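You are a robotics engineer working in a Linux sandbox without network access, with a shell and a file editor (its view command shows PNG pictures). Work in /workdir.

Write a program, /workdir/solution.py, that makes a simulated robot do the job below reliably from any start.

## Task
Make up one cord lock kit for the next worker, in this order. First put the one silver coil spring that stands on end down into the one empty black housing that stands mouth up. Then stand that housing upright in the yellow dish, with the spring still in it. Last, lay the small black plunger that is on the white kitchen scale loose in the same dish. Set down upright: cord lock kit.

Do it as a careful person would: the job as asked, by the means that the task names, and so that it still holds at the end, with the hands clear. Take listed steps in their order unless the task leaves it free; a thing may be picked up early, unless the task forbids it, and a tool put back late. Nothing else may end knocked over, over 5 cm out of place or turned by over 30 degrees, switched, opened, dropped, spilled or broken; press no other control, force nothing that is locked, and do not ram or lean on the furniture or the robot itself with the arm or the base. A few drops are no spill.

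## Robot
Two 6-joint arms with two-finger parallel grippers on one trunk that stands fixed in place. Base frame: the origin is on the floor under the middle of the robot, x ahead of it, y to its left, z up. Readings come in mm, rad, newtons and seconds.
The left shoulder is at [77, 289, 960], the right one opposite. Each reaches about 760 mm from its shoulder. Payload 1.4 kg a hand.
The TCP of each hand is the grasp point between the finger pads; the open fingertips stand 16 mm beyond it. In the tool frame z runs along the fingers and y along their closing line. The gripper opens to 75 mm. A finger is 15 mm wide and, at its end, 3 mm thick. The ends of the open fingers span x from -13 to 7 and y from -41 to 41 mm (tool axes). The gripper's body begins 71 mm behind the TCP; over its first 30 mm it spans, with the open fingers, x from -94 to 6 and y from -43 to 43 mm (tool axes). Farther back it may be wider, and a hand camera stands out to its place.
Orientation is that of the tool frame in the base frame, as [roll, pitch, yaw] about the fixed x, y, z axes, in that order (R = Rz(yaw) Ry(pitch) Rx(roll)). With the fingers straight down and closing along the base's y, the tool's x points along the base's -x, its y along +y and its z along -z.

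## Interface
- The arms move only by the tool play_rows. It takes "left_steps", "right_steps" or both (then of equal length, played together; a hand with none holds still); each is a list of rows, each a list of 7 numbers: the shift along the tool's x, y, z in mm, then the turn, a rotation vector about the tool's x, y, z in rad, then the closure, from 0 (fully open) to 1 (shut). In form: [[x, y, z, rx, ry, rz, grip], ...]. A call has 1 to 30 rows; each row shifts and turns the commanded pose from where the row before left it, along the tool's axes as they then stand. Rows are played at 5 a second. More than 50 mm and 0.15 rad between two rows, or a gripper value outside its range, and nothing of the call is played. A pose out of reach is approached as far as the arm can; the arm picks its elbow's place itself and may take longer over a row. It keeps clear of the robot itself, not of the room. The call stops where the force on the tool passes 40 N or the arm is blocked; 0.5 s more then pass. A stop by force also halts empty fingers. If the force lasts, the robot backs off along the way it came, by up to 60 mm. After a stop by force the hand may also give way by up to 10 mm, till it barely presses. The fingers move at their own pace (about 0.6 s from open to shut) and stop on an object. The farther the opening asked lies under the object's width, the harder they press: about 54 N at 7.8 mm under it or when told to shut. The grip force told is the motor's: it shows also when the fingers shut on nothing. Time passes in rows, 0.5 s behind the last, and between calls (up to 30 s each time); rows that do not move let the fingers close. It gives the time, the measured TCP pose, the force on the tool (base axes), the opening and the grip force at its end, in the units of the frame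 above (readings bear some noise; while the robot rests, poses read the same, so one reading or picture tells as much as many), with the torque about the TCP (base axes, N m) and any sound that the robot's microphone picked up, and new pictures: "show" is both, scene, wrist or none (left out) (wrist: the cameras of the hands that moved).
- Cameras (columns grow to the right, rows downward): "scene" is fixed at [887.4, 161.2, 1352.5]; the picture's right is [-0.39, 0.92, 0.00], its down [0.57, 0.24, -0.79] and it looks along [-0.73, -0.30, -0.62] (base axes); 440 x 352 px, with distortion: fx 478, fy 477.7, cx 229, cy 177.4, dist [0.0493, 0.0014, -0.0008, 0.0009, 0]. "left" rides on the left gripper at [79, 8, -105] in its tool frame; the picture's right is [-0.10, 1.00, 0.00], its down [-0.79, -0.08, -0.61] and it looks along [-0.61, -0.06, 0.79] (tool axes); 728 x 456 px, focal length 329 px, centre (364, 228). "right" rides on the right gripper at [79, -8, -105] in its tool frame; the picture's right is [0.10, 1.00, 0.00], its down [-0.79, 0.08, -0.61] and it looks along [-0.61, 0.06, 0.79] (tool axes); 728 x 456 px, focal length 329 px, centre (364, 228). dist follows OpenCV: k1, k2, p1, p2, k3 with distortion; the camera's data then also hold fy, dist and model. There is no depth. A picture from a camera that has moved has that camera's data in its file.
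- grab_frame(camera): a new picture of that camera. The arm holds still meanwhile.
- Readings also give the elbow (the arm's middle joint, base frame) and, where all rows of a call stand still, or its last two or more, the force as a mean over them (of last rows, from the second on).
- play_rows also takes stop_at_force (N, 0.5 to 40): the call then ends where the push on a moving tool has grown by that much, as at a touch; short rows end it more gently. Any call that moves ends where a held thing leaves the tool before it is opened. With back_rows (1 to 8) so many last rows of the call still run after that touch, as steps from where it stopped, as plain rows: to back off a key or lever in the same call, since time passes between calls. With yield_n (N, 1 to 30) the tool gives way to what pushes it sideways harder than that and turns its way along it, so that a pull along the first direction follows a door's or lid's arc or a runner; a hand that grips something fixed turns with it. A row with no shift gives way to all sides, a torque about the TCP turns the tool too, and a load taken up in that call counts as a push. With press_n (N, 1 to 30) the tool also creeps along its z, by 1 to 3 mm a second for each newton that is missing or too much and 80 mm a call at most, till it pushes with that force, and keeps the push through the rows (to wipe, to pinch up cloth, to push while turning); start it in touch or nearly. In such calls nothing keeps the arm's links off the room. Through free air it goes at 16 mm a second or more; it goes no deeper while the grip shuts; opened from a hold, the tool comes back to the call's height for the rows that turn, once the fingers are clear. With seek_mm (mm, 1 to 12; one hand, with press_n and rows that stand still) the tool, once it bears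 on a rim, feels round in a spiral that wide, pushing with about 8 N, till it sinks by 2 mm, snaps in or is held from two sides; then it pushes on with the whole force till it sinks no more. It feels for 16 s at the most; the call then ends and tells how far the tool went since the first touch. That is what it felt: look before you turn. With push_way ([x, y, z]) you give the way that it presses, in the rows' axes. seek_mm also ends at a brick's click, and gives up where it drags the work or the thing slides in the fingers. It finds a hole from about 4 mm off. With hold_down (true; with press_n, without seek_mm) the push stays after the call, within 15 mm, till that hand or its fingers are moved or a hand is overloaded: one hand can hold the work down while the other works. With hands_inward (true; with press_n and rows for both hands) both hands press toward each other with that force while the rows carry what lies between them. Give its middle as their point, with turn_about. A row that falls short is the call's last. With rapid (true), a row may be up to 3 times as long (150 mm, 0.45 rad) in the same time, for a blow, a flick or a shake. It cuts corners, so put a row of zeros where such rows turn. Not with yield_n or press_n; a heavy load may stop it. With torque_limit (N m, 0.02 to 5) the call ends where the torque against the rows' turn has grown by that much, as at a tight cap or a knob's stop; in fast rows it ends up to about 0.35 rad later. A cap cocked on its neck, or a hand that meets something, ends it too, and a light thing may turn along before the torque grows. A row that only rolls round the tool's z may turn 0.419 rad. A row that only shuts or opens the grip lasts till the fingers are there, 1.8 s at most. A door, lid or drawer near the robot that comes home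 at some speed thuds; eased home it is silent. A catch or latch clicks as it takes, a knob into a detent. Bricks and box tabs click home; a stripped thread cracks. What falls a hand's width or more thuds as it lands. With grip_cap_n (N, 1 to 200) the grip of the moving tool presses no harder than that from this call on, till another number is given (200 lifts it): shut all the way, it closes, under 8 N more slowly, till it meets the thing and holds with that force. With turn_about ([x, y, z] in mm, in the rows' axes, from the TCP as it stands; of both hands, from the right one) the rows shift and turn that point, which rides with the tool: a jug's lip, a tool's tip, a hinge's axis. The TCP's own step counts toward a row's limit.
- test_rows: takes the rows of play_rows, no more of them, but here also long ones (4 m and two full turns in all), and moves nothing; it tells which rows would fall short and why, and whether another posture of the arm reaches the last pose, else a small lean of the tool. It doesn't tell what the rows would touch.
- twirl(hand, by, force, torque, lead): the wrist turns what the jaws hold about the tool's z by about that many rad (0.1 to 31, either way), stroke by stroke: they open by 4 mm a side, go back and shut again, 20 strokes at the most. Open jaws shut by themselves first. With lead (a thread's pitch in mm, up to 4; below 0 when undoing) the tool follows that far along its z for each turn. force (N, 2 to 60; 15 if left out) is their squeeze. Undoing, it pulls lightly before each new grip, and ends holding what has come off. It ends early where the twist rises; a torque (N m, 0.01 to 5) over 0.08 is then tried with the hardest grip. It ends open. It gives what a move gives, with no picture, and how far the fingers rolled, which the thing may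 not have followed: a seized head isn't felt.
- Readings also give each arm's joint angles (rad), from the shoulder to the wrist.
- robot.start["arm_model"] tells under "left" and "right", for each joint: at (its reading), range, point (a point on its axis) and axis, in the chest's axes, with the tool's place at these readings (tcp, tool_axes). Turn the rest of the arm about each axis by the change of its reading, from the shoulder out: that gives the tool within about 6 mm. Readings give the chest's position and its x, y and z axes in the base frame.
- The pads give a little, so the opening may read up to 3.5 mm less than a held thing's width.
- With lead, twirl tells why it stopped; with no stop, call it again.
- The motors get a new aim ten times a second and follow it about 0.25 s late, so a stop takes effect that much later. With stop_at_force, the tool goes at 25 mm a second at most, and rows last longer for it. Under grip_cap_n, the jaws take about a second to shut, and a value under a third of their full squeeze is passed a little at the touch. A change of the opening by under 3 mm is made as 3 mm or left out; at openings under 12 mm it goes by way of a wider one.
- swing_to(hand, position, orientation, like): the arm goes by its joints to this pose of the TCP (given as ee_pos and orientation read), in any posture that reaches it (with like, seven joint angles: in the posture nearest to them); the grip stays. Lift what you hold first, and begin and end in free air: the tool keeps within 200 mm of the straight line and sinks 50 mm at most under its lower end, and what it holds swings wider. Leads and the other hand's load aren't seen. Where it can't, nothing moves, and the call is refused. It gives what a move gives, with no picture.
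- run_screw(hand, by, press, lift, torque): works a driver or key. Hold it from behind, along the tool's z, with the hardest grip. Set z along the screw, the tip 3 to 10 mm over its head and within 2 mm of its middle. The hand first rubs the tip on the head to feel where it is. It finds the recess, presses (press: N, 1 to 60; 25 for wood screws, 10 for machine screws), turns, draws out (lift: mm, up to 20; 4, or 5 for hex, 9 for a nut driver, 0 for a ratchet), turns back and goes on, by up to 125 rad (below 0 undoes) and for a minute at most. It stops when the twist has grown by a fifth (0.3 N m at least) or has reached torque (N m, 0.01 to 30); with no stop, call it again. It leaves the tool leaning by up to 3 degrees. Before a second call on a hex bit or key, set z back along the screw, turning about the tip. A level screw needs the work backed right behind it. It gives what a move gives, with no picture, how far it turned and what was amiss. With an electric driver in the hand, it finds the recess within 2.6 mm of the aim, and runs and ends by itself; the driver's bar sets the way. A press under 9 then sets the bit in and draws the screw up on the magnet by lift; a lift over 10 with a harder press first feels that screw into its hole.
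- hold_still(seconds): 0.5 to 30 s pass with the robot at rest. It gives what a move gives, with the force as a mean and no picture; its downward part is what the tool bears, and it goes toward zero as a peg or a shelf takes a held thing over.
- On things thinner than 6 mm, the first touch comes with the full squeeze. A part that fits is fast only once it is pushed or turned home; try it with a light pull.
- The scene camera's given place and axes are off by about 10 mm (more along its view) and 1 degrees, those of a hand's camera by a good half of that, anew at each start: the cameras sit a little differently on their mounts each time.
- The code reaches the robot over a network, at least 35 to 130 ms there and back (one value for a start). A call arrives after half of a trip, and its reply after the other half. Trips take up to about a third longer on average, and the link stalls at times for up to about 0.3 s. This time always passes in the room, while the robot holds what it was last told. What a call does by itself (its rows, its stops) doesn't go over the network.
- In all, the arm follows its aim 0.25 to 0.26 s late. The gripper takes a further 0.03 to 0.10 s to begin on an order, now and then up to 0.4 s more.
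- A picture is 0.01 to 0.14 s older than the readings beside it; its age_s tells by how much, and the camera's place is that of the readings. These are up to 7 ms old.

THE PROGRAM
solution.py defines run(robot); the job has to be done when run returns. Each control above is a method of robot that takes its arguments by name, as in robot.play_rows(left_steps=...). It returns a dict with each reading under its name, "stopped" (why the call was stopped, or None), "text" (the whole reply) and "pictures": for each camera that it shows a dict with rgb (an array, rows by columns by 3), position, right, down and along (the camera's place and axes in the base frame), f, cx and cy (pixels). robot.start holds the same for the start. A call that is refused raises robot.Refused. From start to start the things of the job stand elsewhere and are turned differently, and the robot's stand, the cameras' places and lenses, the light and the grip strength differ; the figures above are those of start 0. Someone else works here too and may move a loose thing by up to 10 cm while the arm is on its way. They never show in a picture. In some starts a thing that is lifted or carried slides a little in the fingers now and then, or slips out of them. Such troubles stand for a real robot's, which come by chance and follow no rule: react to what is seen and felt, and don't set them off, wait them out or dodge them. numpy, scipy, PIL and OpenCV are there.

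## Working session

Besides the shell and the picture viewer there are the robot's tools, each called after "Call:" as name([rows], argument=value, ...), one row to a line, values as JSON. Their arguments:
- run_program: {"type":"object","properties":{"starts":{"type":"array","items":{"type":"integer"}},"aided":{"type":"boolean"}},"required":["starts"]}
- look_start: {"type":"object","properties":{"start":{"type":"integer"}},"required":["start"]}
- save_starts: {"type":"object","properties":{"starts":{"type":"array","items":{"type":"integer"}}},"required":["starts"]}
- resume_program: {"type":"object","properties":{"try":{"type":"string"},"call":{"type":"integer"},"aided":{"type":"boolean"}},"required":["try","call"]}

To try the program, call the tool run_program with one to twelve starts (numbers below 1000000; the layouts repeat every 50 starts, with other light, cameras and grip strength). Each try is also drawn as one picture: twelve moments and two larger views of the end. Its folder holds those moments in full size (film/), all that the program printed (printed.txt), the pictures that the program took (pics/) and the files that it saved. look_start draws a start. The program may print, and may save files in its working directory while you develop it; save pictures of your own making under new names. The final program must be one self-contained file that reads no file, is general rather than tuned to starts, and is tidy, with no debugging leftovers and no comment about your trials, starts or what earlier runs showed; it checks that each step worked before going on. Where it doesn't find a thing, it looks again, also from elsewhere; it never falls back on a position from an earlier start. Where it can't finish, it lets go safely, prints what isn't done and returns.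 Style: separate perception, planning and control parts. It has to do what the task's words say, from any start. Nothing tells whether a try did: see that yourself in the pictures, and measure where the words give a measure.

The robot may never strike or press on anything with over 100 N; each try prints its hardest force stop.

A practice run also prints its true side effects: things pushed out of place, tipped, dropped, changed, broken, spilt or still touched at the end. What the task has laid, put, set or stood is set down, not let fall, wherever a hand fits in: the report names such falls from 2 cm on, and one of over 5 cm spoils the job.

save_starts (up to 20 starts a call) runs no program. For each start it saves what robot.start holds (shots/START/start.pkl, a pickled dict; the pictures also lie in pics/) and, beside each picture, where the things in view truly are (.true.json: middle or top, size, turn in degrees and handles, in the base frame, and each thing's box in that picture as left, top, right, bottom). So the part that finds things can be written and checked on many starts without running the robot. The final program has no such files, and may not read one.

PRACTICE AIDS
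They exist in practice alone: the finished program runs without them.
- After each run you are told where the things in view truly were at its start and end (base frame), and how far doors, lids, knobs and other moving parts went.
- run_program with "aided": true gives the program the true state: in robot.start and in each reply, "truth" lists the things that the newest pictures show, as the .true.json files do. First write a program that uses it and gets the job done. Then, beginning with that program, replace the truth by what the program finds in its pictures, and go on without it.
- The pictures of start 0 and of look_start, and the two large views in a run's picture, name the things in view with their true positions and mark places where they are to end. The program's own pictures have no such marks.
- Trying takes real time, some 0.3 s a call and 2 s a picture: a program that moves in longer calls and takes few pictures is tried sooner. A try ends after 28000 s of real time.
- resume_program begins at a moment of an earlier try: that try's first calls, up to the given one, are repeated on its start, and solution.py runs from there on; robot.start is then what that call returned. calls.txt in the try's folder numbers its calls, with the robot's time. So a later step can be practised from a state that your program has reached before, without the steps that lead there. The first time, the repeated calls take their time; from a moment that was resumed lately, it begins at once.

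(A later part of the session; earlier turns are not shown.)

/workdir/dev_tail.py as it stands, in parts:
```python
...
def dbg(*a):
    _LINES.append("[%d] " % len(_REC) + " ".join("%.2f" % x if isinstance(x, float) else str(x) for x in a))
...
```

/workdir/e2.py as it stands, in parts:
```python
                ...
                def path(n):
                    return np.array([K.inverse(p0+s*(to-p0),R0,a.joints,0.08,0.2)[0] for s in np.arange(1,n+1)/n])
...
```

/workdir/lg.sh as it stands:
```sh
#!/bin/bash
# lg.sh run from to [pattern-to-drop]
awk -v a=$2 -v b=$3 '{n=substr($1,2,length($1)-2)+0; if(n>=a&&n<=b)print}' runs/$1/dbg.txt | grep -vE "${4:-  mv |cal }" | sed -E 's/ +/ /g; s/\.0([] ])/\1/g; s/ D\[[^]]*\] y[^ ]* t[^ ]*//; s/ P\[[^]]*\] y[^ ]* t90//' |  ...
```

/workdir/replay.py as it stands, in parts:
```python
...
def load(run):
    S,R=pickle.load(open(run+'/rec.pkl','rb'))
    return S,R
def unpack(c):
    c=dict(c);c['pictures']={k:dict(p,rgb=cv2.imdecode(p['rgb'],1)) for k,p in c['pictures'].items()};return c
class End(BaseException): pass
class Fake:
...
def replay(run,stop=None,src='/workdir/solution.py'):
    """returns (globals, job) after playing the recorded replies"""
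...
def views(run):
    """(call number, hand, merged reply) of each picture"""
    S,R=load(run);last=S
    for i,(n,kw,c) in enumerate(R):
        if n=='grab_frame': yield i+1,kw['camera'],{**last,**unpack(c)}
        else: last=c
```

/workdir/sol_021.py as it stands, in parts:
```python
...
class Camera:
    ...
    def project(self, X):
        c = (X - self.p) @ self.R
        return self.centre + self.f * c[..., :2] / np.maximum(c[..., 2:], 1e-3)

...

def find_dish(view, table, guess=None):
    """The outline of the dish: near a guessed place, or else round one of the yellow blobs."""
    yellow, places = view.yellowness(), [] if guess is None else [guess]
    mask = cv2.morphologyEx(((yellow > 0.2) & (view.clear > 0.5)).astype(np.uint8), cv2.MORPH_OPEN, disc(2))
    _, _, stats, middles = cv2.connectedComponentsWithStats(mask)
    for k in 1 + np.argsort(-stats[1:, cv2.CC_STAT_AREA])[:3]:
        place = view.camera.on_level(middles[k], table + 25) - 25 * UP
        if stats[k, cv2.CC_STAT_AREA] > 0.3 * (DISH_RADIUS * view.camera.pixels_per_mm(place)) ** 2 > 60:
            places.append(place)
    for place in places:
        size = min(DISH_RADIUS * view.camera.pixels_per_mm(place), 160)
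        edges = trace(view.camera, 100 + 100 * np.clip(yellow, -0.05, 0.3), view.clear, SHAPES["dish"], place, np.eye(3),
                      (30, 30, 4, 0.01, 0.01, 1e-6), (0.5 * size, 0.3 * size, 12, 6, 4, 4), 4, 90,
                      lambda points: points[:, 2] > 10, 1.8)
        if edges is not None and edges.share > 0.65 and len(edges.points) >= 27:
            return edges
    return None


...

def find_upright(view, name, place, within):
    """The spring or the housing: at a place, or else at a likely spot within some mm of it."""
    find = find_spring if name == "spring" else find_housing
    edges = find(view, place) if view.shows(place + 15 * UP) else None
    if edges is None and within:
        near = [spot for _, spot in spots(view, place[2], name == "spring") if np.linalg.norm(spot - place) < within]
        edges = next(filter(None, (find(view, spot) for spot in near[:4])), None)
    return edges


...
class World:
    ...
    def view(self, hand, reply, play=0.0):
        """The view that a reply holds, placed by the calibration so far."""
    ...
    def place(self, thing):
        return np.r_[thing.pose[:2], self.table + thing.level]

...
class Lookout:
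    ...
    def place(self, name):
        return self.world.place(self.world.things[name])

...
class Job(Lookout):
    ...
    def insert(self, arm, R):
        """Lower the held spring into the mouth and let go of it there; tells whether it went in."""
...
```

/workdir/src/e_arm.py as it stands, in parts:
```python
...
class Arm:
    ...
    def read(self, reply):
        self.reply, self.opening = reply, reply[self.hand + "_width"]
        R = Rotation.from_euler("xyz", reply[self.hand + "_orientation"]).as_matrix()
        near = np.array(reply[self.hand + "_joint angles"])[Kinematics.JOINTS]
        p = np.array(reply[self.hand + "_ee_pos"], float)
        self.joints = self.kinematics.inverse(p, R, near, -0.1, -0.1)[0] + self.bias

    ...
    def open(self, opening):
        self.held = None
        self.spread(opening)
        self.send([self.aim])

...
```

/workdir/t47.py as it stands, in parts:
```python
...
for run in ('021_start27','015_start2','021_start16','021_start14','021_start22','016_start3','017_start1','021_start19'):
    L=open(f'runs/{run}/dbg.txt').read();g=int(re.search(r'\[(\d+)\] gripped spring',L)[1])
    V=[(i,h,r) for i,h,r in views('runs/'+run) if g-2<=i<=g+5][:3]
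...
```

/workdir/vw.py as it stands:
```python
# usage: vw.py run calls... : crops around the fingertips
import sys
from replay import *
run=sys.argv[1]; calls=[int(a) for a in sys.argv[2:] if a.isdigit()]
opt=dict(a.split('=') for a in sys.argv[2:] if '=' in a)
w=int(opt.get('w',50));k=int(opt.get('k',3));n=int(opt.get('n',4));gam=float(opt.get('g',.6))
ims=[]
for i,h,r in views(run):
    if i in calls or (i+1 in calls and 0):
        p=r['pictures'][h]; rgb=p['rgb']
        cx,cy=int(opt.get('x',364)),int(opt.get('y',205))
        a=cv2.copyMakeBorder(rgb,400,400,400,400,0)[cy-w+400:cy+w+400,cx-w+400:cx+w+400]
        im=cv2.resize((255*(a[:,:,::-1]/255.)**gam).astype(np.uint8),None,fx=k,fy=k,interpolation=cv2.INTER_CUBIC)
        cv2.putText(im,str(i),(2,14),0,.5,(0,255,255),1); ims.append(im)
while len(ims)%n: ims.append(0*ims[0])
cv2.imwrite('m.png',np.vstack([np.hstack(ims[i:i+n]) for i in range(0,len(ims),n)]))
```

```bash
cd /workdir && cp solution.py sol_023.py; cat > t50.py <<'E'
import numpy as np,glob
np.set_printoptions(suppress=True,precision=2,linewidth=200)
D=np.vstack([np.load(f) for f in glob.glob('runs/023_*/e6.npy')])
for dist in (330,420):
  for m in (0,1):
    for k in (0,1,2):
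        d=D[(D[:,0]==dist)&(D[:,1]==m)&(D[:,2]==k)]
        e=d[:,4]-d[:,3];g=np.polyfit(d[:,3],d[:,4],1)
        print(dist,m,k,len(d),'along err %.2f±%.2f'%(e.mean(),e.std()),'gain',g,'across %.2f z %.2f±%.2f'%(d[:,5].std(),d[:,6].mean(),d[:,6].std()))
E
python t50.py; for s in 27 2; do grep -E "PRE|POST|OPENED|truth|gripped" runs/023_start$s/dbg.txt | sed -E 's/ +/ /g; s/ D\[[^]]*\] y[^ ]* t[^ ]*//; s/ P\[[^]]*\] y[^ ]* t90//; s/ H\[.*//' | tr '\n' ' ' | sed 's/\[[0-9]*\] PRE/\nPRE/g; s/\[[0-9]*\] truth//g; s/\.0//g' | cut -c1-260; echo; done
```

```text
330 0 0 20 along err -0.02±0.59 gain [ 1.17 -0.09] across 0.31 z -0.27±0.54
330 0 1 20 along err -0.06±0.68 gain [0.88 0.02] across 0.28 z -0.11±0.41
330 0 2 20 along err -0.10±0.67 gain [ 1.04 -0.07] across 0.29 z -0.22±0.62
330 1 0 20 along err -2.54±1.28 gain [ 0.95 -2.48] across 0.37 z -3.03±0.41
330 1 1 20 along err -0.25±0.73 gain [ 0.98 -0.27] across 0.25 z -0.10±0.52
330 1 2 20 along err -0.14±0.66 gain [ 0.77 -0.14] across 0.19 z -0.23±0.35
420 0 0 20 along err -0.13±0.70 gain [ 0.97 -0.1 ] across 0.39 z -0.22±1.05
420 0 1 20 along err 0.13±0.49 gain [1.16 0.06] across 0.26 z 0.12±0.70
420 0 2 20 along err -0.13±0.66 gain [ 1.12 -0.17] across 0.22 z -0.22±0.69
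420 1 0 20 along err -2.84±1.27 gain [ 1.27 -3.11] across 0.30 z -4.59±0.89
420 1 1 20 along err -0.28±0.85 gain [ 0.83 -0.18] across 0.26 z -1.14±0.75
420 1 2 20 along err 0.45±0.78 gain [0.65 0.17] across 0.21 z 0.44±0.86

PRE 9  S[ 441 -146 759] y161 t0 [152] POST 9 5.10 11.50 [152] gripped spring 5.10 11.50 [ 1.9 -0 27.3]  S[ 441 -146 758] y161 t0 [154] OPENED 
PRE 5  S[ 441 -146 759] y160 t0 [171] POST 5 5.30 7.90  S[ 441 -146 759] y160 t0 [173] POST9 5 5.30 7.90 [173] gripped spring 5.30 7.90 [ 1.3 -0 26.1]  S[ 441 -146 758] y160 t0 [175] OPENED 
PRE 3  S[ 441 -146 759] y159 t0 [192] POST 3 5.50 5.40  S[ 441 -146 759] y159 t0 [194] POST9 3 5.50 5.80 [194] gripped spring 5.50 5.80 [ 0.8 -0 26.2]  S[ 441 -145 758] y159 t0 [196] OPENED 
PRE 9  S[ 441 -146 759] y159 t0 [211] POST 9 5.20 10.80 [211] gripped spring 5.20 10.80 [ 0 -0 26.8]  S[ 441 -146 758] y159 t0 [213] OPENED 
PRE 5  S[ 442 -146 759] y156 t0 [228] POST 5 5.30 7.50  S[ 442 -146 759] y156 t0 [230] POST9 5 5.30 7.50 [230] gripped spring 5.30 7.50 [ 0.4 0 25.8]  S[ 442 -146 758] y156 t0 [232] OPENED 
PRE 3  S[ 442 -146 759] y156 t0 [247] POST 3 5.50 6.10  S[ 442 -146 759] y156 t0 [249] POST9 3 5.50 5.90 [249] gripped spring 5.50 5.90 [ 0.1 0 27]  S[ 442 -146 758] y156 t0 [251] OPENED 
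PRE 9  S[ 442 -146 759] y156 t0 [266] POST 9 5.10 110 [266] gripped spring 5.10 110 [-0.2 -0 26.5]  S[ 442 -146 758] y156 t0 [268] OPENED 
PRE 5  S[ 442 -146 759] y156 t0 [282] POST 5 5.30 7.30  S[ 442 -146 759] y156 t0 [284] POST9 5 5.30 7.30 [284] gripped spring 5.30 7.30 [ 0.1 -0 26.6]  S[ 442 -146 758] y156 t0 [286] OPENED 


PRE 9  S[371 -29 759] y141 t0 [154] POST 9 5.20 11.20 [154] gripped spring 5.20 11.20 [ 1.9 -0 27]  S[371 -29 758] y141 t0 [156] OPENED 
PRE 5  S[371 -29 759] y135 t0 [171] POST 5 5.30 7.40  S[371 -29 759] y135 t0 [173] POST9 5 5.30 7.20 [173] gripped spring 5.30 7.20 [-0.1 -0 25.6]  S[371 -29 758] y135 t0 [175] OPENED 
PRE 3  S[371 -30 758] y134 t0 [190] POST 3 5.40 5.70  S[371 -30 759] y134 t0 [192] POST9 3 5.40 5.90 [192] gripped spring 5.40 5.90 [-0.2 -0 26.7]  S[371 -30 758] y134 t0 [194] OPENED 
PRE 9  S[372 -30 759] y133 t0 [209] POST 9 5.10 12.40 [209] gripped spring 5.10 12.40 [ 1.1 0 27.5]  S[372 -30 758] y133 t0 [211] OPENED 
PRE 5  S[371 -29 759] y133 t1 [226] POST 5 5.30 8.30  S[371 -29 759] y133 t1 [228] POST9 5 5.30 80 [228] gripped spring 5.30 80 [ 0.5 -0 26]  S[371 -30 758] y133 t0 [230] OPENED 
PRE 3  S[372 -30 759] y132 t1 [245] POST 3 5.40 6.50  S[372 -30 759] y132 t1 [247] POST9 3 5.40 6.40 [247] gripped spring 5.40 6.40 [ 1.3 0 27]  S[372 -30 758] y132 t0 [249] OPENED 
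PRE 9  S[372 -30 759] y132 t0 [264] POST 9 5.10 11.40 [264] gripped spring 5.10 11.40 [ 1.7 -0 27.5]  S[372 -30 758] y132 t0 [266] OPENED 
PRE 5  S[372 -30 759] y132 t0 [281] POST 5 5.30 7.60  S[372 -30 759] y132 t0 [283] POST9 5 5.30 7.30 [283] gripped spring 5.30 7.30 [ 0.5 -0 25.7]  S[372 -30 758] y132 t0 [285] OPENED 
```

```bash
cd /workdir && cat > t51.py <<'E'
from replay import *
import re,glob
ims=[]
for run in sys.argv[1:]:
    L=open(f'runs/{run}/dbg.txt').read();V={i:(h,r) for i,h,r in views('runs/'+run)}
    for g,f in re.findall(r'\[(\d+)\] PRE (\d)',L):
        g=int(g);o=int([x for x in re.findall(r'\[(\d+)\] OPENED',L) if int(x)>g][0])
        for i in (g,g+2,o):
            h,r=V[i];rgb=r['pictures'][h]['rgb'];cx,cy,w,k=364,198,18,4
            im=cv2.resize(np.ascontiguousarray(rgb[cy-24:cy+24,cx-w:cx+w,::-1]),None,fx=k,fy=k,interpolation=cv2.INTER_CUBIC)
            for y in range(0,208,20): cv2.line(im,(0,y),(20,y),(0,255,0),1)
            cv2.putText(im,f'{i} f{f}',(22,14),0,.45,(0,255,255),1); ims.append(im)
while len(ims)%9: ims.append(0*ims[0])
cv2.imwrite('m.png',np.vstack([np.hstack(ims[i:i+9]) for i in range(0,len(ims),9)]))
E
rm -f m.png; python t51.py 023_start27 023_start16
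```

```text
(no output)
```

View /workdir/m.png

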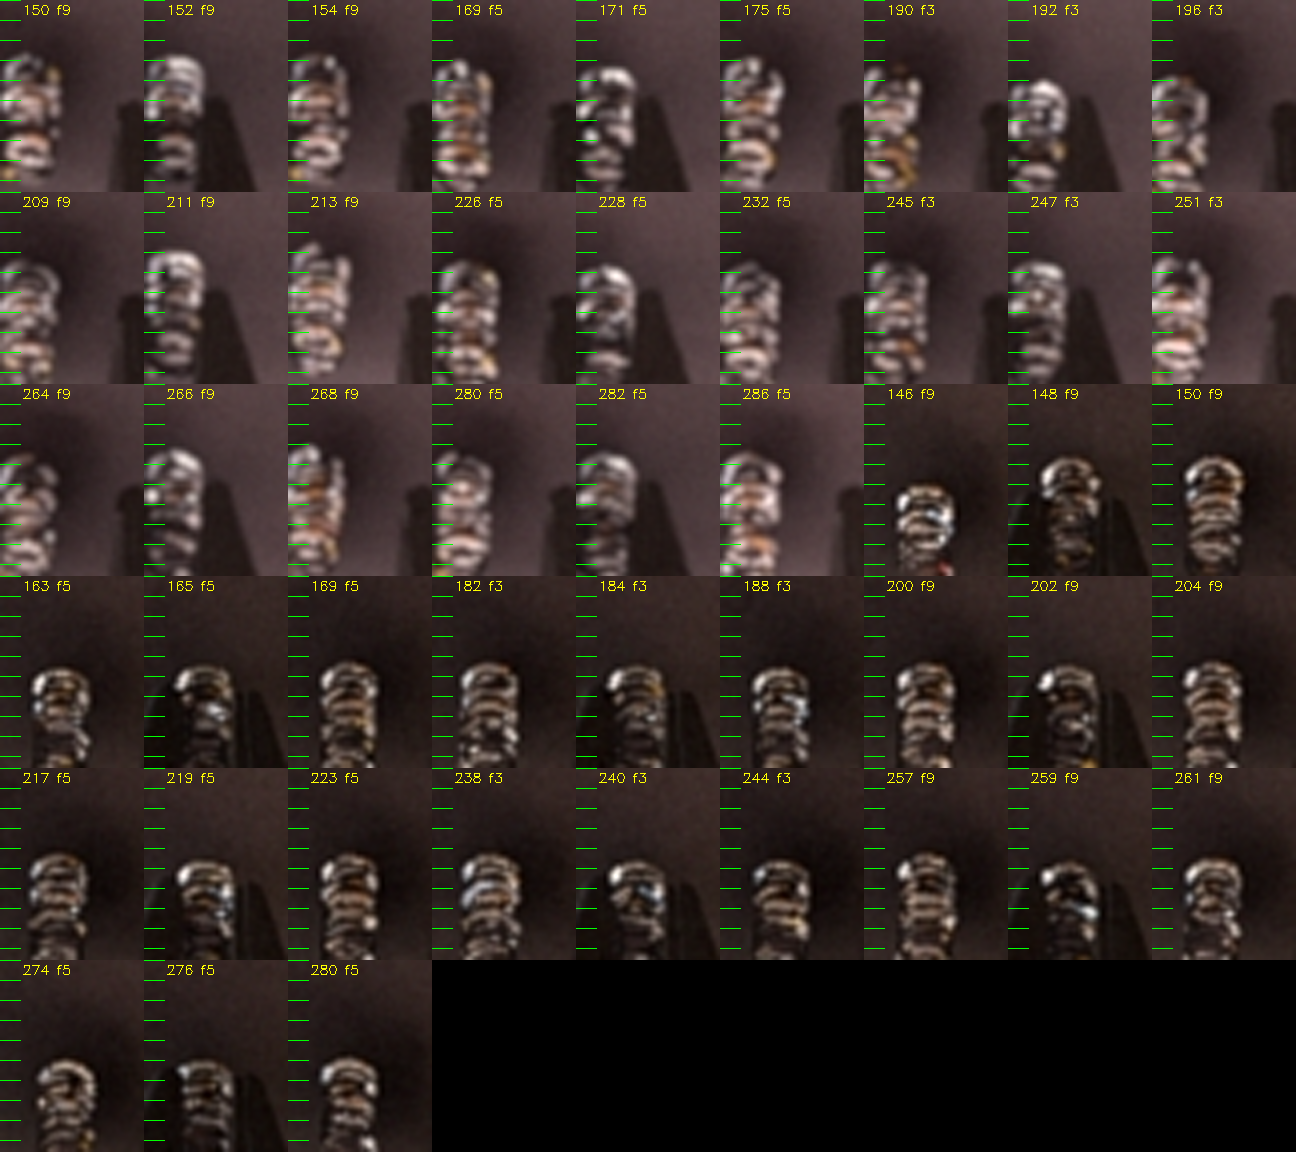

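```bash
cd /workdir && ./lg.sh 023_start16 136 150 "cal "; python - <<'E'
from replay import *
import re,glob
np.set_printoptions(suppress=True,precision=3,linewidth=200)
for run in sorted(glob.glob('runs/023*'))+sorted(glob.glob('runs/021*'))+['runs/015_start2']:
    S,R=load(run);L=open(run+'/dbg.txt').read();out=[]
    for i,(n,kw,c) in enumerate(R):
        if 'grip_cap_n' in kw and kw['grip_cap_n']<=9:
            h='left' if 'left_steps' in kw else 'right'
            j=i-1
            while R[j][0]!='play_rows': j-=1
            if 'grip_cap_n' in R[j][1]: continue
            out.append(np.round(np.array(c[h+'_ee_pos'])-R[j][2][h+'_ee_pos'],1).tolist())
    print(run,out)
E
```

```text
[136] see spring [-0.3 -2.5 -0] 0 0.42
[137] mv r 7 False lag [ 0.9 10.4 2.6 -2.3 3.9 -6.5] miss [-0.5 1 0]
[138] mv r 1 False lag [ 0.9 11.2 8.3 -8.2 3.9 -6.6] miss [0.4 1 1.7]
[139] see spring [-0 1 -0] 0 0.30
[141] mv r 5 True lag [ 0.1 -0.8 -1.6 2.5 -3.3 -2.1] miss [ 0.5 -0.5 0.9]
[142] see spring [ 0.2 0 -0] 0 0.32
[143] mv r 4 True lag [-1.1 -2.5 1.8 -0.3 -2.6 0.6] miss [0.6 0.1 0.8]
[144] see spring [-0.6 -0.2 -0] 0 0.20
[145] mv r 3 True lag [ 1.1 -7 -1.8 3.3 -0.8 0.2] miss [-0.8 -0.5 -1.9]
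[146] see spring [-0.2 -0.9 -0] 0 0.58
[146] take spring miss [ 0.5 -0.3 0.8]
[146] PRE 9
[148] truth S[ 422 -121 759] y-69 t1 H[559 -20 762] y90 t0
[148] POST 9 5.10 12.00
[148] gripped spring 5.10 12.00 [-0.1 -0 25.7]
[150] truth S[ 422 -121 758] y-69 t0 H[559 -20 762] y90 t0
[150] OPENED
runs/023_start16 [[-0.8, 0.4, 0.3], [0.4, -0.2, 0.2], [0.2, -0.2, 0.2], [-0.2, -0.3, 0.4], [-1.2, -0.3, 0.1], [-0.5, -0.3, -0.4], [-0.6, -1.2, 0.2], [0.0, 0.1, 0.1]]
runs/023_start19 [[-0.1, -0.1, 0.1], [0.3, -0.4, -0.1], [-1.2, -0.2, -0.1], [-0.2, -0.1, 0.0], [-0.5, -1.2, -0.2], [1.2, -0.5, 0.2], [-0.3, 0.1, 0.1], [-0.3, 0.1, 0.0]]
runs/023_start2 [[-0.3, -0.1, 0.0], [0.3, 0.1, -0.1], [0.1, -0.1, -0.4], [-1.2, -0.7, -1.4], [-0.3, -0.6, 0.4], [0.1, 0.3, -0.3], [-0.1, -0.1, -0.1], [-0.3, 0.3, 0.1]]
runs/023_start27 [[-0.2, 0.0, 0.1], [-0.6, -0.3, -0.1], [-0.5, -0.4, 0.0], [0.5, -0.4, 0.7], [-0.2, 0.1, 0.1], [-0.5, -0.4, 0.2], [0.4, 0.0, 0.8], [0.0, -0.2, -0.4]]
runs/021_start1 [[0.3, 0.7, -0.1]]
runs/021_start14 [[0.2, -0.6, -0.2]]
runs/021_start16 [[-0.3, -0.4, 0.3]]
runs/021_start17 [[0.2, 0.2, 0.0]]
runs/021_start19 [[-0.1, -0.1, 0.0]]
runs/021_start22 [[-0.3, -0.7, 0.3]]
runs/021_start23 [[0.0, 0.0, 0.0]]
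runs/021_start27 [[0.4, 0.0, 0.7]]
runs/015_start2 [[0.9, -1.3, 2.1]]
```

```bash
cd /workdir && python - <<'E'
from replay import *
import re,glob
np.set_printoptions(suppress=True,precision=3,linewidth=200)
S,R=load('runs/023_start16')
for i in range(141,151):
    n,kw,c=R[i-1];T={t['name']:t for t in c.get('truth',[])}
    s=T.get('coil spring');print(i,n,c.get('right_ee_pos'),c.get('right_width'),c.get('clock'),s and (s['centre'],s['yaw'],s['tilt']), c['pictures'] and {k:v for k,v in c['pictures']['right'].items() if k in('position','age_s')})
print(R[146][1])
E
rm -f m.png; python vw.py runs/023_start16 142 144 146 148 150 w=40 k=3 n=5 y=200 g=.5
```

```text
141 play_rows [424.7, -124.2, 800.5] 18.0 618.2 ([426.0, -119.0, 758.0], -59.0, 0) {}
142 grab_frame None None None ([426.0, -119.0, 758.0], -59.0, 0) {'position': array([ 356.9, -160.3,  907.6]), 'age_s': 0.051}
143 play_rows [424.7, -123.7, 787.3] 18.0 625.0 ([426.0, -119.0, 758.0], -59.0, 0) {}
144 grab_frame None None None ([426.0, -119.0, 758.0], -59.0, 0) {'position': array([ 356.8, -160.5,  894.1]), 'age_s': 0.053}
145 play_rows [423.5, -124.9, 775.2] 18.0 631.6 ([426.0, -119.0, 758.0], -59.0, 0) {}
146 grab_frame None None None ([426.0, -119.0, 758.0], -59.0, 0) {'position': array([ 356.3, -161.2,  882.7]), 'age_s': 0.044}
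147 play_rows [422.7, -124.5, 775.5] 5.1 633.8 ([422.0, -121.0, 759.0], -69.0, 1) {}
148 grab_frame None None None ([422.0, -121.0, 759.0], -69.0, 1) {'position': array([ 355.9, -161.2,  883. ]), 'age_s': 0.031}
149 play_rows [422.7, -124.5, 775.5] 18.0 635.1 ([422.0, -121.0, 758.0], -69.0, 0) {}
150 grab_frame None None None ([422.0, -121.0, 758.0], -69.0, 0) {'position': array([ 355.9, -161.2,  883. ]), 'age_s': 0.042}
{'right_steps': [[0.0, -0.0, -0.0, 0.0, -0.0, -0.0, 1.0], [0.0, -0.0, -0.0, 0.0, -0.0, -0.0, 1.0], [0.0, 0.0, 0.0, 0.0, 0.0, 0.0, 1.0]], 'grip_cap_n': 9}
```

View /workdir/m.png

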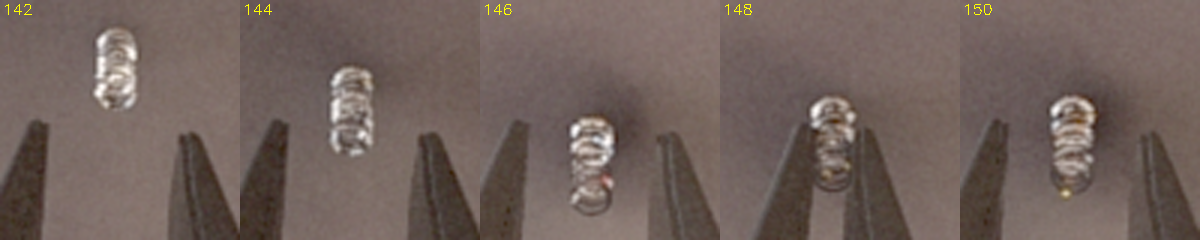

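```bash
cd /workdir && for s in 16 22 14 1 23 17; do echo == $s; grep -E "gripped spring|aim|slide|truth" runs/021_start$s/dbg.txt | awk '/gripped spring/{f=1} f{print; if(++n>26)exit}' | sed -E 's/ +/ /g; s/ D\[[^]]*\] y[^ ]* t[^ ]*//; s/ P\[[^]]*\] y[^ ]* t90//; s/\.0([] ])/\1/g; s/ y-?[0-9.]+//g; s/^\[[0-9]*\] (truth|aim)/\1/' | tr '\n' ' ' | sed -E 's/\[[0-9]*\] slide/\nsl/g; s/t([0-9]+) aim/t\1\n   aim/g; s/truth//g' | cut -c1-140; echo; done
```

```text
== 16
[73] gripped spring 5.10 13.30 [ 0.1 0 26.1]  S[ 426 -119 803] t0 H[405 -62 762] t0 
sl -2.29 aim [-0.9 -1 11.1]  S[405 -61 793] t0 H[405 -62 762] t0 
sl -2.28 aim [-0.3 -0.4 7.1]  S[406 -61 789] t0 H[405 -62 762] t0 
sl -2.49 aim [ 0.4 -0.2 7.2]  S[406 -61 790] t0 H[405 -62 762] t0 
sl -2.49 aim [ 0.5 -0.1 7.3]  S[406 -61 790] t0 H[405 -62 762] t0
   aim [ 0.4 -0.4 -3.9]  S[406 -61 779] t0 H[405 -62 762] t0
   aim [ 1.4 -0 -6.7]  S[407 -61 776] t2 H[405 -62 762] t0  S[404 -63 772] t27 H[405 -62 762] t0  S[404 -63 772] t27 H[405 -62 762] t0  S[40

== 22
[78] gripped spring 5.20 11.80 [-0 -0 25.2]  S[ 510 -130 800] t0 H[424 -84 762] t0 
sl -0.38 aim [ 0.8 -0.5 12]  S[425 -83 793] t1 H[424 -84 762] t0 
sl -0.41 aim [ 1.3 -0.5 7.9]  S[426 -83 789] t1 H[424 -84 762] t0 
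sl -0.41 aim [ 1.1 -0.6 6.1]  S[426 -83 787] t1 H[424 -84 762] t0 
sl -0.39 aim [ 1.2 -0.2 5.6]  S[426 -83 787] t1 H[424 -84 762] t0 
sl -0.37 aim [ 0.3 -0.7 6.2]  S[425 -83 787] t1 H[424 -84 762] t0 
sl -0.36 aim [ 0.9 -0 6.4]  S[426 -83 787] t1 H[424 -84 762] t0
   aim [ 0.9 -0.6 -4.1]  S[426 -83 778] t1 H[424 -84 762] t0
   aim [ 1.7 -0.3 -7.7]  S[427 -83 774] t4 H[425 -84 762] t3  S[424 -85 772] t26 H[425 -84 762] t0  S[422 -85 816] t25 H[424 -84 805] t0  S[

== 14
[69] gripped spring 5.20 12.60 [ 0.3 0 27.4]  S[ 457 -170 801] t1 H[446 -63 762] t0 
sl -1.65 aim [ 0.1 0.6 11.2]  S[447 -63 794] t1 H[446 -63 762] t0
   aim [-0.5 0.4 2.7]  S[446 -63 785] t1 H[446 -63 762] t0
   aim [-0.4 0.1 2.9]  S[446 -63 785] t1 H[446 -63 762] t0
   aim [-0.7 0.1 -4.9]  S[446 -63 778] t1 H[446 -63 762] t0
   aim [ 1.5 0 -6.4]  S[448 -62 776] t1 H[446 -62 762] t1
   aim [ 0.2 0 -8.9]  S[447 -62 774] t3 H[446 -63 762] t0  S[445 -63 772] t24 H[446 -63 762] t0  S[445 -63 772] t24 H[446 -63 762] t0  S[445

== 1
[78] gripped spring 5.10 11.70 [ 1.5 0 27.6]  S[ 467 -226 802] t1 H[395 -80 762] t0 
sl 0.19 aim [ 0.6 -0.6 12]  S[395 -79 793] t1 H[395 -80 762] t0 
sl -0.01 aim [ 0.6 -0.5 5.8]  S[395 -79 787] t1 H[395 -80 762] t0 
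sl 0.19 aim [ 0.7 -0.1 5.8]  S[395 -80 787] t1 H[395 -80 762] t0
   aim [ 0.8 -0.4 -4.1]  S[396 -80 777] t0 H[395 -80 762] t0
   aim [-0.6 -0.2 -8.3]  S[394 -80 773] t1 H[394 -80 762] t0  S[394 -81 761] t0 H[394 -80 762] t0  S[394 -81 807] t0 H[394 -81 808] t0  S[53

== 23
[110] gripped spring 5.00 13.20 [ 1.8 0 26.7]  S[ 365 -119 804] t0 H[ 422 -109 762] t0 
sl -1.59 aim [-0.7 1.2 11.1]  S[ 422 -110 793] t0 H[ 422 -109 762] t0 
sl -1.61 aim [1.2 1.2 7.7]  S[ 423 -109 790] t1 H[ 422 -109 762] t0 
sl -1.61 aim [1.8 0.1 6.8]  S[ 423 -108 789] t0 H[ 422 -109 762] t0 
sl -1.60 aim [-0.2 0.5 5.7]  S[ 422 -109 788] t0 H[ 422 -109 762] t0 
sl -1.83 aim [-0.2 -0 4.7]  S[ 422 -109 787] t0 H[ 422 -109 762] t0
   aim [-0.3 0.4 -5]  S[ 421 -109 778] t0 H[ 422 -109 762] t0
   aim [-0.1 0.2 -8.5]  S[ 422 -109 774] t0 H[ 422 -109 762] t0  S[ 422 -109 761] t0 H[ 422 -109 762] t0  S[ 422 -109 806] t0 H[ 422 -109 80

== 17
[74] gripped spring 5.30 12.00 [ 1 -0 25.6]  S[429 -94 802] t0 H[431 -65 762] t0 
sl -0.43 aim [-0.3 -0.7 12.6]  S[431 -64 795] t0 H[431 -65 762] t0 
sl -0.42 aim [-0.4 -0.1 5.4]  S[431 -65 788] t0 H[431 -65 762] t0
   aim [-1.2 -0.5 -3.9]  S[431 -65 779] t0 H[431 -65 762] t0
   aim [-0.5 -0.3 -8.2]  S[431 -64 774] t0 H[431 -65 762] t0  S[431 -65 761] t0 H[431 -65 762] t0  S[431 -65 761] t0 H[431 -65 762] t0  S[43
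```

```bash
cd /workdir && cat dsl.py mkds.py; cat > t52.py <<'E'
from replay import *
np.set_printoptions(suppress=True,precision=1,linewidth=200)
G,job=replay('runs/021_start17',186,'sol_021.py')
W=job.world;arm=job.arms['left']
print('errors',W.errors['left'][:12]*1e3,'table',W.table,'dish',job.place('dish'),'housing',job.place('housing'))
import copy
for i,h,r in views('runs/021_start17'):
    if i in (175,187,189,191,193,195,197,199,241,243,245,247,249,251,253,255):
        v=W.view(h,r);e=G['find_dish'](v,W.table,job.place('dish'));hs=G['find_upright'](v,'housing',job.place('housing'),40)
        ray=G['unit'](job.place('dish')-v.camera.p)
        px=lambda a,b:v.camera.project(a)-v.camera.project(b)
        print(i,'q',v.joints*57.3,'tq',v.torque,'elev %.0f'%np.degrees(np.arcsin(-ray[2])),'dish px',e and px(e.place,job.place('dish')),'hous px',hs and px(hs.place,job.place('housing')),r['pictures'][h]['age_s'])
E
python t52.py
```

```text
from lib import *
HN='cord lock housing with spring'
def mkview(d):
    v=View.__new__(View);v.rgb=cv2.imdecode(d['png'],1).astype('f');v.grey=v.rgb.mean(2);v.camera=Camera(*d['cam']);v.clear=cv2.imdecode(d['clear'],0).astype('f')
    v.tool_camera=Camera(*d['tcam']);v.tool=d['tool'];v.opening=d['opening'];v.f,v.centre=d['cam'][2:];return v
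def dsload(pat='*'): return [d for f in sorted(glob.glob(f'ds/{pat}.pkl')) for d in pickle.load(open(f,'rb'))]
# dataset of all hand views of runs: picture, camera as the program had it, truth list.  usage: mkds.py src out runs...
from replay import *
import pickle,sys,os
src=sys.argv[1]
for run in sys.argv[2:]:
    out=[]
    G={};exec(compile(open(src).read(),'solution.py','exec'),G)
    A=G['Arm'];ol=A.look;st=[]
    def look(s):
        v=ol(s);st.append((len(G['_REC']),v,s.reply.get('truth',[]),s.held and (s.held.name,s.held.foot.copy(),s.held.axes.copy()),s.world,cv2.imencode('.png',v.rgb.astype(np.uint8))[1],cv2.imencode('.png',v.clear.astype(np.uint8))[1]));return v
    A.look=look
    try: G['_main'](G['_Rec'](Fake('runs/'+run)))
    except End: pass
    except Exception as e: print(run,repr(e))
    for call,v,T,held,W,png,clear in st:
        W.place_view(v)
        out.append(dict(run=run,call=call,png=png,clear=clear,play=v.play,cam=(v.camera.p,v.camera.R,v.f,v.centre),
            tcam=(v.tool_camera.p,v.tool_camera.R,v.f,v.centre),tool=v.tool,opening=v.opening,truth={t['name']:t for t in T},held=held,table=W.table))
    os.makedirs('ds',exist_ok=True);pickle.dump(out,open('ds/%s.pkl'%run,'wb'));print(run,len(out),len(G['_REC']),len(load('runs/'+run)[1]))
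errors [  4.2 -22.5  26.2  73.5  42.1  11.6   0.0   2.0  -3.8   8.5   7.5   0.0] table 751.867207994286 dish [674.2  86.1 751.9] housing [656.7  76.0 758.9]
175 q [20.4 62.9 49.8 19.2 88.5  0.4] tq [ 0.0 13.8  6.3  1.3  0.0 -0.0] elev 33 dish px [ 1.1 -7.2] hous px None 0.084
187 q [19.8 58.3 34.5 57.8 87.2 -1.3] tq [ 0.0 13.0  5.8  0.9  0.0 -0.0] elev 44 dish px [ 3.7 17.8] hous px [ 4.5 15.6] 0.096
189 q [ 24.9  56.5  48.5  41.5 100.4  20.6] tq [ 0.0 13.1  6.0  1.0 -0.1 -0.0] elev 37 dish px [-0.8 -3.1] hous px [ 3.2 -5.9] 0.086
191 q [ 15.0  54.3  47.1  47.2  75.7 -23.2] tq [ 0.0 12.8  6.0  0.9  0.1  0.0] elev 40 dish px [ 2.0 -2.9] hous px [ 0.6 -6.8] 0.068
193 q [19.5 60.0 35.0 56.1 87.4 -1.2] tq [ 0.0 13.1  5.9  0.8  0.0 -0.0] elev 43 dish px [-0.0  4.8] hous px [0.5 1.0] 0.093
195 q [19.6 58.2 26.7 67.7 87.5 -1.0] tq [ 0.0 12.8  5.6  0.8  0.0 -0.0] elev 47 dish px [ 2.6 29.5] hous px None 0.091
197 q [19.8 59.4 34.1 55.9 87.5 -1.0] tq [ 0.0 13.1  5.9  0.9  0.0 -0.0] elev 44 dish px [-1.2  3.1] hous px [-0.3 -0.3] 0.083
199 q [24.5 54.3 43.7 46.7 98.8 20.8] tq [ 0.0 12.9  6.1  1.0 -0.1 -0.0] elev 43 dish px [-1.7 -1.5] hous px [ 1.1 -5.5] 0.086
241 q [19.8 55.0 38.5 56.2 87.1 -0.7] tq [ 0.0 12.8  5.9  0.9  0.0 -0.0] elev 45 dish px [ 4.6 42.2] hous px None 0.089
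243 q [24.4 52.7 49.3 47.2 98.5 21.2] tq [ 0.0 12.7  6.0  0.9 -0.0 -0.0] elev 40 dish px [-1.1 -1.9] hous px [ 1.9 -5.0] 0.091
245 q [ 15.2  53.4  46.1  49.0  76.0 -22.6] tq [ 0.0 12.7  6.0  0.9  0.1  0.0] elev 42 dish px [ 1.5 -3.0] hous px [ 0.4 -6.5] 0.082
247 q [17.7 47.0 52.3 48.5 86.7 -1.3] tq [ 0.0 12.1  6.0  0.9  0.0 -0.0] elev 43 dish px [-0.8 -0.4] hous px [-0.5 -4.2] 0.084
249 q [21.3 52.1 41.7 57.0 92.9 12.3] tq [ 0.0 12.5  5.8  0.9 -0.0 -0.0] elev 45 dish px [-0.4 -1.1] hous px [ 1.3 -5.0] 0.067
251 q [19.6 54.1 40.5 55.0 87.1 -0.9] tq [ 0.0 12.7  5.9  0.9  0.0 -0.0] elev 44 dish px [ 1.7 -1.2] hous px [ 2.5 -5.2] 0.092
253 q [24.2 52.6 47.9 48.1 98.8 21.0] tq [ 0.0 12.7  6.0  0.9 -0.1 -0.0] elev 41 dish px [-1.3 -2.4] hous px [ 1.9 -6.4] 0.097
255 q [19.9 60.5 53.0 19.0 85.8 -2.4] tq [ 0.0 13.6  6.3  1.3  0.0 -0.0] elev 34 dish px [ 1.8 -6.5] hous px [  2.6 -11.7] 0.095
```

```bash
cd /workdir && cat > t53.py <<'E'
from replay import *
import glob
np.set_printoptions(suppress=True,precision=1,linewidth=200)
G={};exec(open('sol_021.py').read(),G);Rot=G['Rotation']
out=[]
for run in sorted(glob.glob('runs/021_*')+glob.glob('runs/023_*')):
    S,R=load(run);W=G['World'](S);last=None
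    for i,(n,kw,c) in enumerate(R):
        if n=='play_rows': last=(kw,c);continue
        h=kw['camera']
        if h=='scene' or h+'_steps' not in last[0]: continue
        p=c['pictures'][h];cam=np.array([p['right'],p['down'],p['along']]).T
        Rt=cam@W.mounts[h][1].T;pt=np.array(p['position'])-Rt@W.mounts[h][0]
        R0=Rot.from_euler('xyz',last[1][h+'_orientation']).as_matrix()
        rows=np.array(last[0][h+'_steps']);sp=np.linalg.norm(rows[-2,:3]) if len(rows)>1 else 0
        out.append((run[5:],i+1,np.linalg.norm(pt-last[1][h+'_ee_pos']),1e3*np.linalg.norm(G['rotvec'](Rt@R0.T)),sp,np.linalg.norm(rows[-2,3:6])*1e3 if len(rows)>1 else 0,len(rows),last[1][h+'_joint angles'][3]))
D=np.array([o[2:] for o in out])
print(np.percentile(D[:,0],[50,90,97,99,100]),np.percentile(D[:,1],[50,90,97,99,100]))
m=D[:,4]>25;print('settle',np.percentile(D[m,0],[50,90,97,99,100]))
for o in sorted(out,key=lambda o:-o[2])[:25]: print(o[:2],np.array(o[2:-1]),o[-1])
E
python t53.py; python - <<'E'
import sys; sys.path.insert(0,'/workdir')
from replay import *
np.set_printoptions(suppress=True,precision=3,linewidth=200)
S,R=load('/workdir/runs/021_start17')
for i in (186,240):
    print(np.array(R[i-1][1]['left_steps']),R[i-2][2]['clock'],R[i-1][2]['clock'],R[i-1][2]['left_joint angles'],R[i][2].keys())
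E
```

```text
[0.7 1.7 2.4 2.8 4.0] [ 1.2  2.1  2.9  4.2 10.1]
settle [0.8 1.6 2.6 3.2 3.4]
('021_start22', 113) [ 4.0 10.1 39.3 95.7  7.0] 1.218
('021_start17', 151) [ 3.9 10.1 15.4 99.4  3.0] 0.691
('021_start17', 195) [ 3.9  8.0 17.4 25.7  6.0] 0.478
('021_start19', 244) [ 3.4  1.6  0.5  2.2 29.0] 1.422
('021_start19', 157) [  3.3   1.7   1.5 103.1  16.0] 1.393
('021_start19', 248) [ 3.3  1.9  0.5  2.2 27.0] 1.422
('021_start19', 246) [ 3.3  0.6  0.5  2.3 27.0] 1.421
('021_start19', 237) [ 3.2  1.9 13.4 13.0  2.0] 1.386
('021_start19', 242) [ 3.2  1.3  0.5  2.2 29.0] 1.414
('021_start17', 31) [ 2.8  0.9 17.5 20.8  2.0] 1.379
('021_start17', 38) [ 2.8  0.9  0.5  2.3 29.0] 1.415
('021_start19', 240) [2.8 1.3 0.0 0.0 1.0] 1.41
('021_start17', 40) [ 2.8  1.3  0.4  2.3 27.0] 1.414
('021_start17', 36) [ 2.8  1.1  0.5  2.3 30.0] 1.417
('021_start17', 143) [  2.7   6.8  14.5 100.6   3.0] 0.674
('021_start22', 168) [  2.7   3.6  34.6 104.2   5.0] 0.812
('021_start17', 34) [2.7 0.3 0.0 0.0 1.0] 1.401
('021_start19', 135) [  2.7   1.1   8.5 100.0   8.0] 1.093
('021_start19', 163) [  2.7   0.6   2.4 101.1   8.0] 1.082
('023_start2', 135) [  2.6   1.5   9.1 109.6   7.0] 1.306
('021_start19', 195) [ 2.6  0.8  2.1 99.6  8.0] 1.075
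('021_start19', 228) [  2.6   2.3   2.1 100.2   8.0] 1.042
('021_start19', 63) [ 2.5  0.3  7.8 99.5  8.0] 1.133
('021_start19', 272) [ 2.5  0.6  8.0 99.7  8.0] 1.072
('021_start19', 128) [  2.5   1.6   2.0 100.5   8.0] 1.105
[[ -0.8    -1.2   -25.6     0.012   0.075   0.008   0.467]
 [  2.4     2.3   -25.7     0.002   0.079  -0.002   0.467]
 [  4.4    -0.3   -25.4     0.004   0.079   0.002   0.467]
 [ 14.9     0.5   -15.      0.001   0.102   0.      0.467]
 [  0.      0.      0.      0.      0.      0.      0.467]] 339.5 341.7 [0.346, 1.014, 0.0, 0.607, 1.005, 1.524, -0.023] dict_keys(['stopped', 'text', 'taken', 'truth', 'pictures'])
[[-22.6   -10.8    11.6     0.039   0.073   0.071   0.467]
 [-31.5    -9.7     5.1     0.039   0.056   0.062   0.467]
 [-32.3    -7.6     3.5     0.039   0.056   0.061   0.467]
 [-32.9    -5.5     1.8     0.039   0.056   0.061   0.467]
 [-33.5    -3.4    -0.2     0.039   0.055   0.061   0.467]
 [  0.      0.      0.      0.      0.      0.      0.467]] 440.2 442.4 [0.346, 0.958, 0.0, 0.674, 0.979, 1.52, -0.014] dict_keys(['stopped', 'text', 'taken', 'truth', 'pictures'])
```

```bash
cd /workdir && rm -f m.png; cat >> t52.py <<'E'
ims=[]
for i,h,r in views('runs/021_start17'):
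    if i in (187,193,195,241,251,197):
        v=W.view(h,r);im=np.ascontiguousarray(r['pictures'][h]['rgb'][:,:,::-1]).copy()
        for u in v.camera.project(job.place('dish')+G['SHAPES']['dish'][:48]): cv2.circle(im,tuple(u.astype(int)),1,(255,0,0),-1)
        cv2.putText(im,str(i),(190,20),0,.6,(0,255,255),2);ims.append(im[:300,180:560])
        print(i,r['pictures'][h]['position'],r['pictures'][h]['along']*100,r[h+'_ee_pos'],np.array(r[h+'_joint angles'])*57.3,v.joints*57.3)
cv2.imwrite('m.png',np.vstack([np.hstack(ims[:3]),np.hstack(ims[3:])]))
E
python t52.py | tail -6
```

```text
187 [487.8 154.3 968.0] [ 82.4 -41.4 -38.7] [596.0, 100.1, 916.6] [19.8 58.1  0.0 34.8 57.6 87.3 -1.3] [19.8 58.3 34.5 57.8 87.2 -1.3]
193 [492.3 154.6 952.4] [ 82.4 -40.7 -39.4] [599.8, 101.0, 898.3] [19.6 59.9  0.0 35.3 56.0 87.4 -1.2] [19.5 60.0 35.0 56.1 87.4 -1.2]
195 [ 473.4  160.3 1003.5] [ 81.4 -40.1 -42.0] [576.9, 109.4, 949.1] [19.6 57.5  0.0 27.4 68.2 87.5 -1.0] [19.6 58.2 26.7 67.7 87.5 -1.0]
197 [494.0 151.2 960.5] [ 83.4 -41.2 -36.7] [603.9, 97.2, 912.4] [19.8 59.2  0.0 34.1 55.8 87.5 -1.0] [19.8 59.4 34.1 55.9 87.5 -1.0]
241 [482.6 154.5 977.7] [ 83.2 -41.3 -37.0] [591.7, 100.6, 927.4] [19.8 54.9  0.0 38.6 56.1 87.1 -0.8] [19.8 55.0 38.5 56.2 87.1 -0.7]
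251 [481.8 156.5 975.3] [ 83.2 -41.2 -37.1] [590.9, 102.5, 925.3] [19.6 54.2  0.0 40.5 55.1 87.1 -0.9] [19.6 54.1 40.5 55.0 87.1 -0.9]
```

View /workdir/m.png

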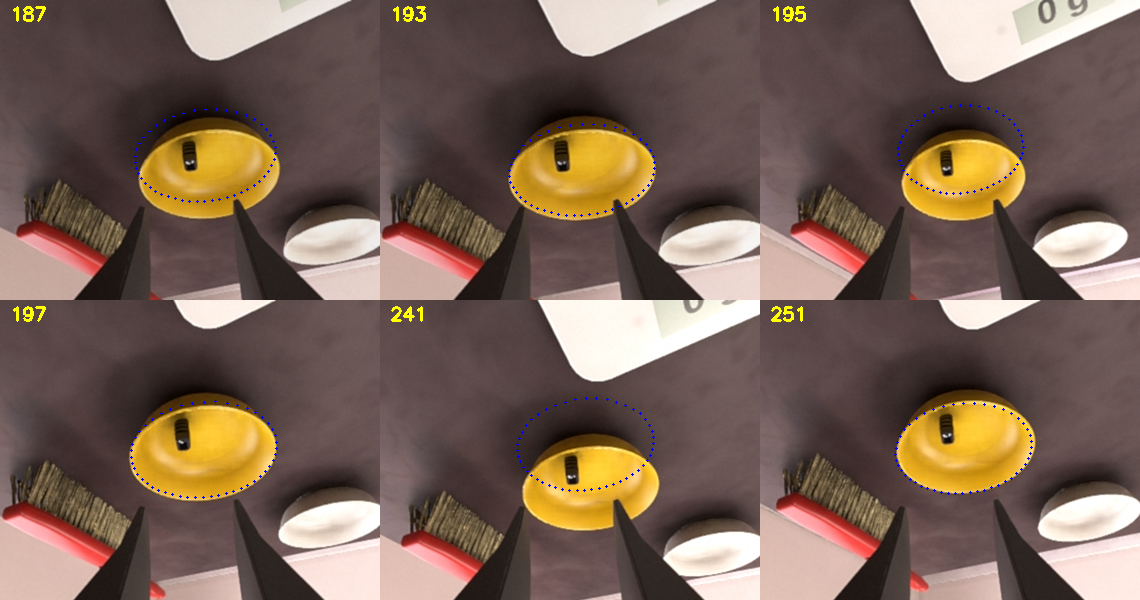

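```bash
cd /workdir && cat > t54.py <<'E'
from replay import *
import glob
np.set_printoptions(suppress=True,precision=2,linewidth=200)
out=[]
for run in sys.argv[2:]:
    G={};exec(compile(open(sys.argv[1]).read(),'solution.py','exec'),G)
    A=G['Arm'];ol=A.look;os_=A.send;st=[];last={}
    def send(s,aims,**o):
        a=np.vstack([s.aim,aims]);d=np.abs(np.diff(a,axis=0));t0=s.reply['clock'];n0=len(G['_REC'])
        try: os_(s,aims,**o)
        finally:
            rows=sum(len(r[1][s.hand+'_steps']) for r in G['_REC'][n0:])
            last.update(step=d[-3:].max(0),extra=s.reply['clock']-t0-.2*rows,q=s.joints[2])
    def look(s):
        v=ol(s);st.append((len(G['_REC']),v,dict(last),s.world));return v
    A.look=look;A.send=send
    try: G['_main'](G['_Rec'](Fake('runs/'+run)))
    except End: pass
    for call,v,l,W in st:
        if v.sightings: out.append((run,call,np.linalg.norm(v.play/W.PLAY_SPREAD),l['step'],l['extra'],l['q'],v.sightings[0][0].name))
pickle.dump(out,open('t54_%s.pkl'%sys.argv[2],'wb'))
E
(python t54.py sol_021.py 021_start17 021_start16 021_start1 & python t54.py sol_021.py 021_start14 021_start22 021_start23; wait); python - <<'E'
import pickle,glob,numpy as np
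np.set_printoptions(suppress=True,precision=2,linewidth=200)
O=[o for f in glob.glob('/workdir/t54_*.pkl') for o in pickle.load(open(f,'rb'))]
for o in sorted(O,key=lambda o:-o[2])[:14]: print(o[0],o[1],'play %.1f'%o[2],o[3],'extra %.2f q %.2f'%o[4:6],o[6])
print()
for o in sorted(O,key=lambda o:-o[3].max())[:14]: print(o[0],o[1],'play %.1f'%o[2],o[3],'extra %.2f q %.2f'%o[4:6],o[6])
s=np.array([o[3].max() for o in O]);p=np.array([o[2] for o in O])
for a,b in ((0,.03),(.03,.08),(.08,.12),(.12,.16),(.16,.2),(.2,1)):
    m=(s>=a)&(s<b);print(a,m.sum(),np.percentile(p[m],[50,90,100]))
E
```

```text
213 the right arm was stopped: stopped in row 30 (right hand): the held thing left the tool; the commanded pose is now the measured one
235 the plunger was not found
Not done: the plunger was not found
172 the housing was not found
Not done: the housing was not found
194 the left arm was stopped: stopped in row 6 (left hand): the force on the tool passed its limit at 40 N (the readings are from after the stop); the commanded pose is now the measured one
226 no spot in the dish is in reach
268 the housing is no longer where it was
289 the housing was not found
Not done: the housing was not found
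201 the housing was not found
Not done: the housing was not found
021_start22 13 play 6.7 [0.01 0.04 0.06 0.03 0.03 0.09] extra 0.70 q 0.65 scale
021_start23 56 play 5.8 [0.04 0.16 0.33 0.15 0.02 0.12] extra 0.90 q 0.59 housing
021_start16 142 play 5.8 [0.   0.01 0.01 0.01 0.   0.  ] extra 0.90 q 2.29 housing
021_start14 134 play 5.8 [0.   0.01 0.01 0.01 0.   0.  ] extra 0.70 q 2.23 housing
021_start14 140 play 5.7 [0.   0.01 0.01 0.01 0.   0.  ] extra 0.70 q 2.25 housing
021_start14 138 play 5.2 [0.   0.01 0.01 0.01 0.   0.  ] extra 0.80 q 2.25 housing
021_start16 136 play 4.7 [0.   0.01 0.01 0.01 0.   0.  ] extra 0.90 q 2.27 housing
021_start16 138 play 4.4 [0.   0.01 0.01 0.01 0.   0.  ] extra 0.80 q 2.27 housing
021_start14 132 play 4.0 [0.   0.01 0.01 0.01 0.   0.  ] extra 1.20 q 2.22 housing
021_start17 226 play 4.0 [0.01 0.13 0.26 0.13 0.02 0.03] extra 1.10 q 0.73 dish
021_start22 10 play 3.8 [0.01 0.01 0.07 0.06 0.   0.  ] extra 0.60 q 0.59 scale
021_start17 193 play 3.8 [0.02 0.05 0.09 0.07 0.05 0.1 ] extra 1.50 q 0.61 housing
021_start22 121 play 3.7 [0.   0.01 0.01 0.01 0.   0.  ] extra 1.70 q 2.30 housing
021_start16 140 play 3.6 [0.   0.01 0.01 0.01 0.   0.  ] extra 0.80 q 2.28 housing

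021_start14 184 play 0.6 [0.04 0.22 0.46 0.3  0.08 0.04] extra 0.80 q 0.70 scale
021_start1 166 play 1.3 [0.04 0.18 0.36 0.26 0.06 0.04] extra 0.80 q 0.91 scale
021_start23 56 play 5.8 [0.04 0.16 0.33 0.15 0.02 0.12] extra 0.90 q 0.59 housing
021_start23 24 play 0.6 [0.07 0.17 0.29 0.19 0.02 0.02] extra 0.90 q 1.20 housing
021_start17 3 play 1.0 [0.06 0.16 0.27 0.1  0.01 0.01] extra 3.50 q 0.71 scale
021_start16 3 play 1.0 [0.04 0.15 0.27 0.07 0.02 0.07] extra 3.60 q 0.55 scale
021_start16 147 play 1.1 [0.01 0.13 0.26 0.13 0.01 0.02] extra 0.90 q 0.70 dish
021_start16 19 play 1.6 [0.08 0.11 0.26 0.21 0.07 0.03] extra 0.90 q 0.59 housing
021_start17 226 play 4.0 [0.01 0.13 0.26 0.13 0.02 0.03] extra 1.10 q 0.73 dish
021_start23 37 play 0.9 [0.05 0.15 0.25 0.08 0.   0.05] extra 46.30 q 0.77 scale
021_start1 208 play 0.6 [0.02 0.11 0.24 0.2  0.04 0.08] extra 0.70 q 0.64 housing
021_start1 174 play 1.2 [0.04 0.15 0.24 0.07 0.   0.04] extra 37.80 q 0.75 scale
021_start14 146 play 1.6 [0.01 0.12 0.24 0.12 0.   0.  ] extra 0.80 q 0.83 dish
021_start14 3 play 2.1 [0.04 0.14 0.23 0.05 0.   0.06] extra 3.50 q 0.71 scale
0 124 [0.79 1.88 5.78]
0.03 48 [0.89 1.79 3.8 ]
0.08 175 [1.18 2.06 6.72]
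0.12 39 [0.99 2.51 3.38]
0.16 15 [1.   1.72 2.14]
0.2 20 [0.97 2.29 5.79]
```

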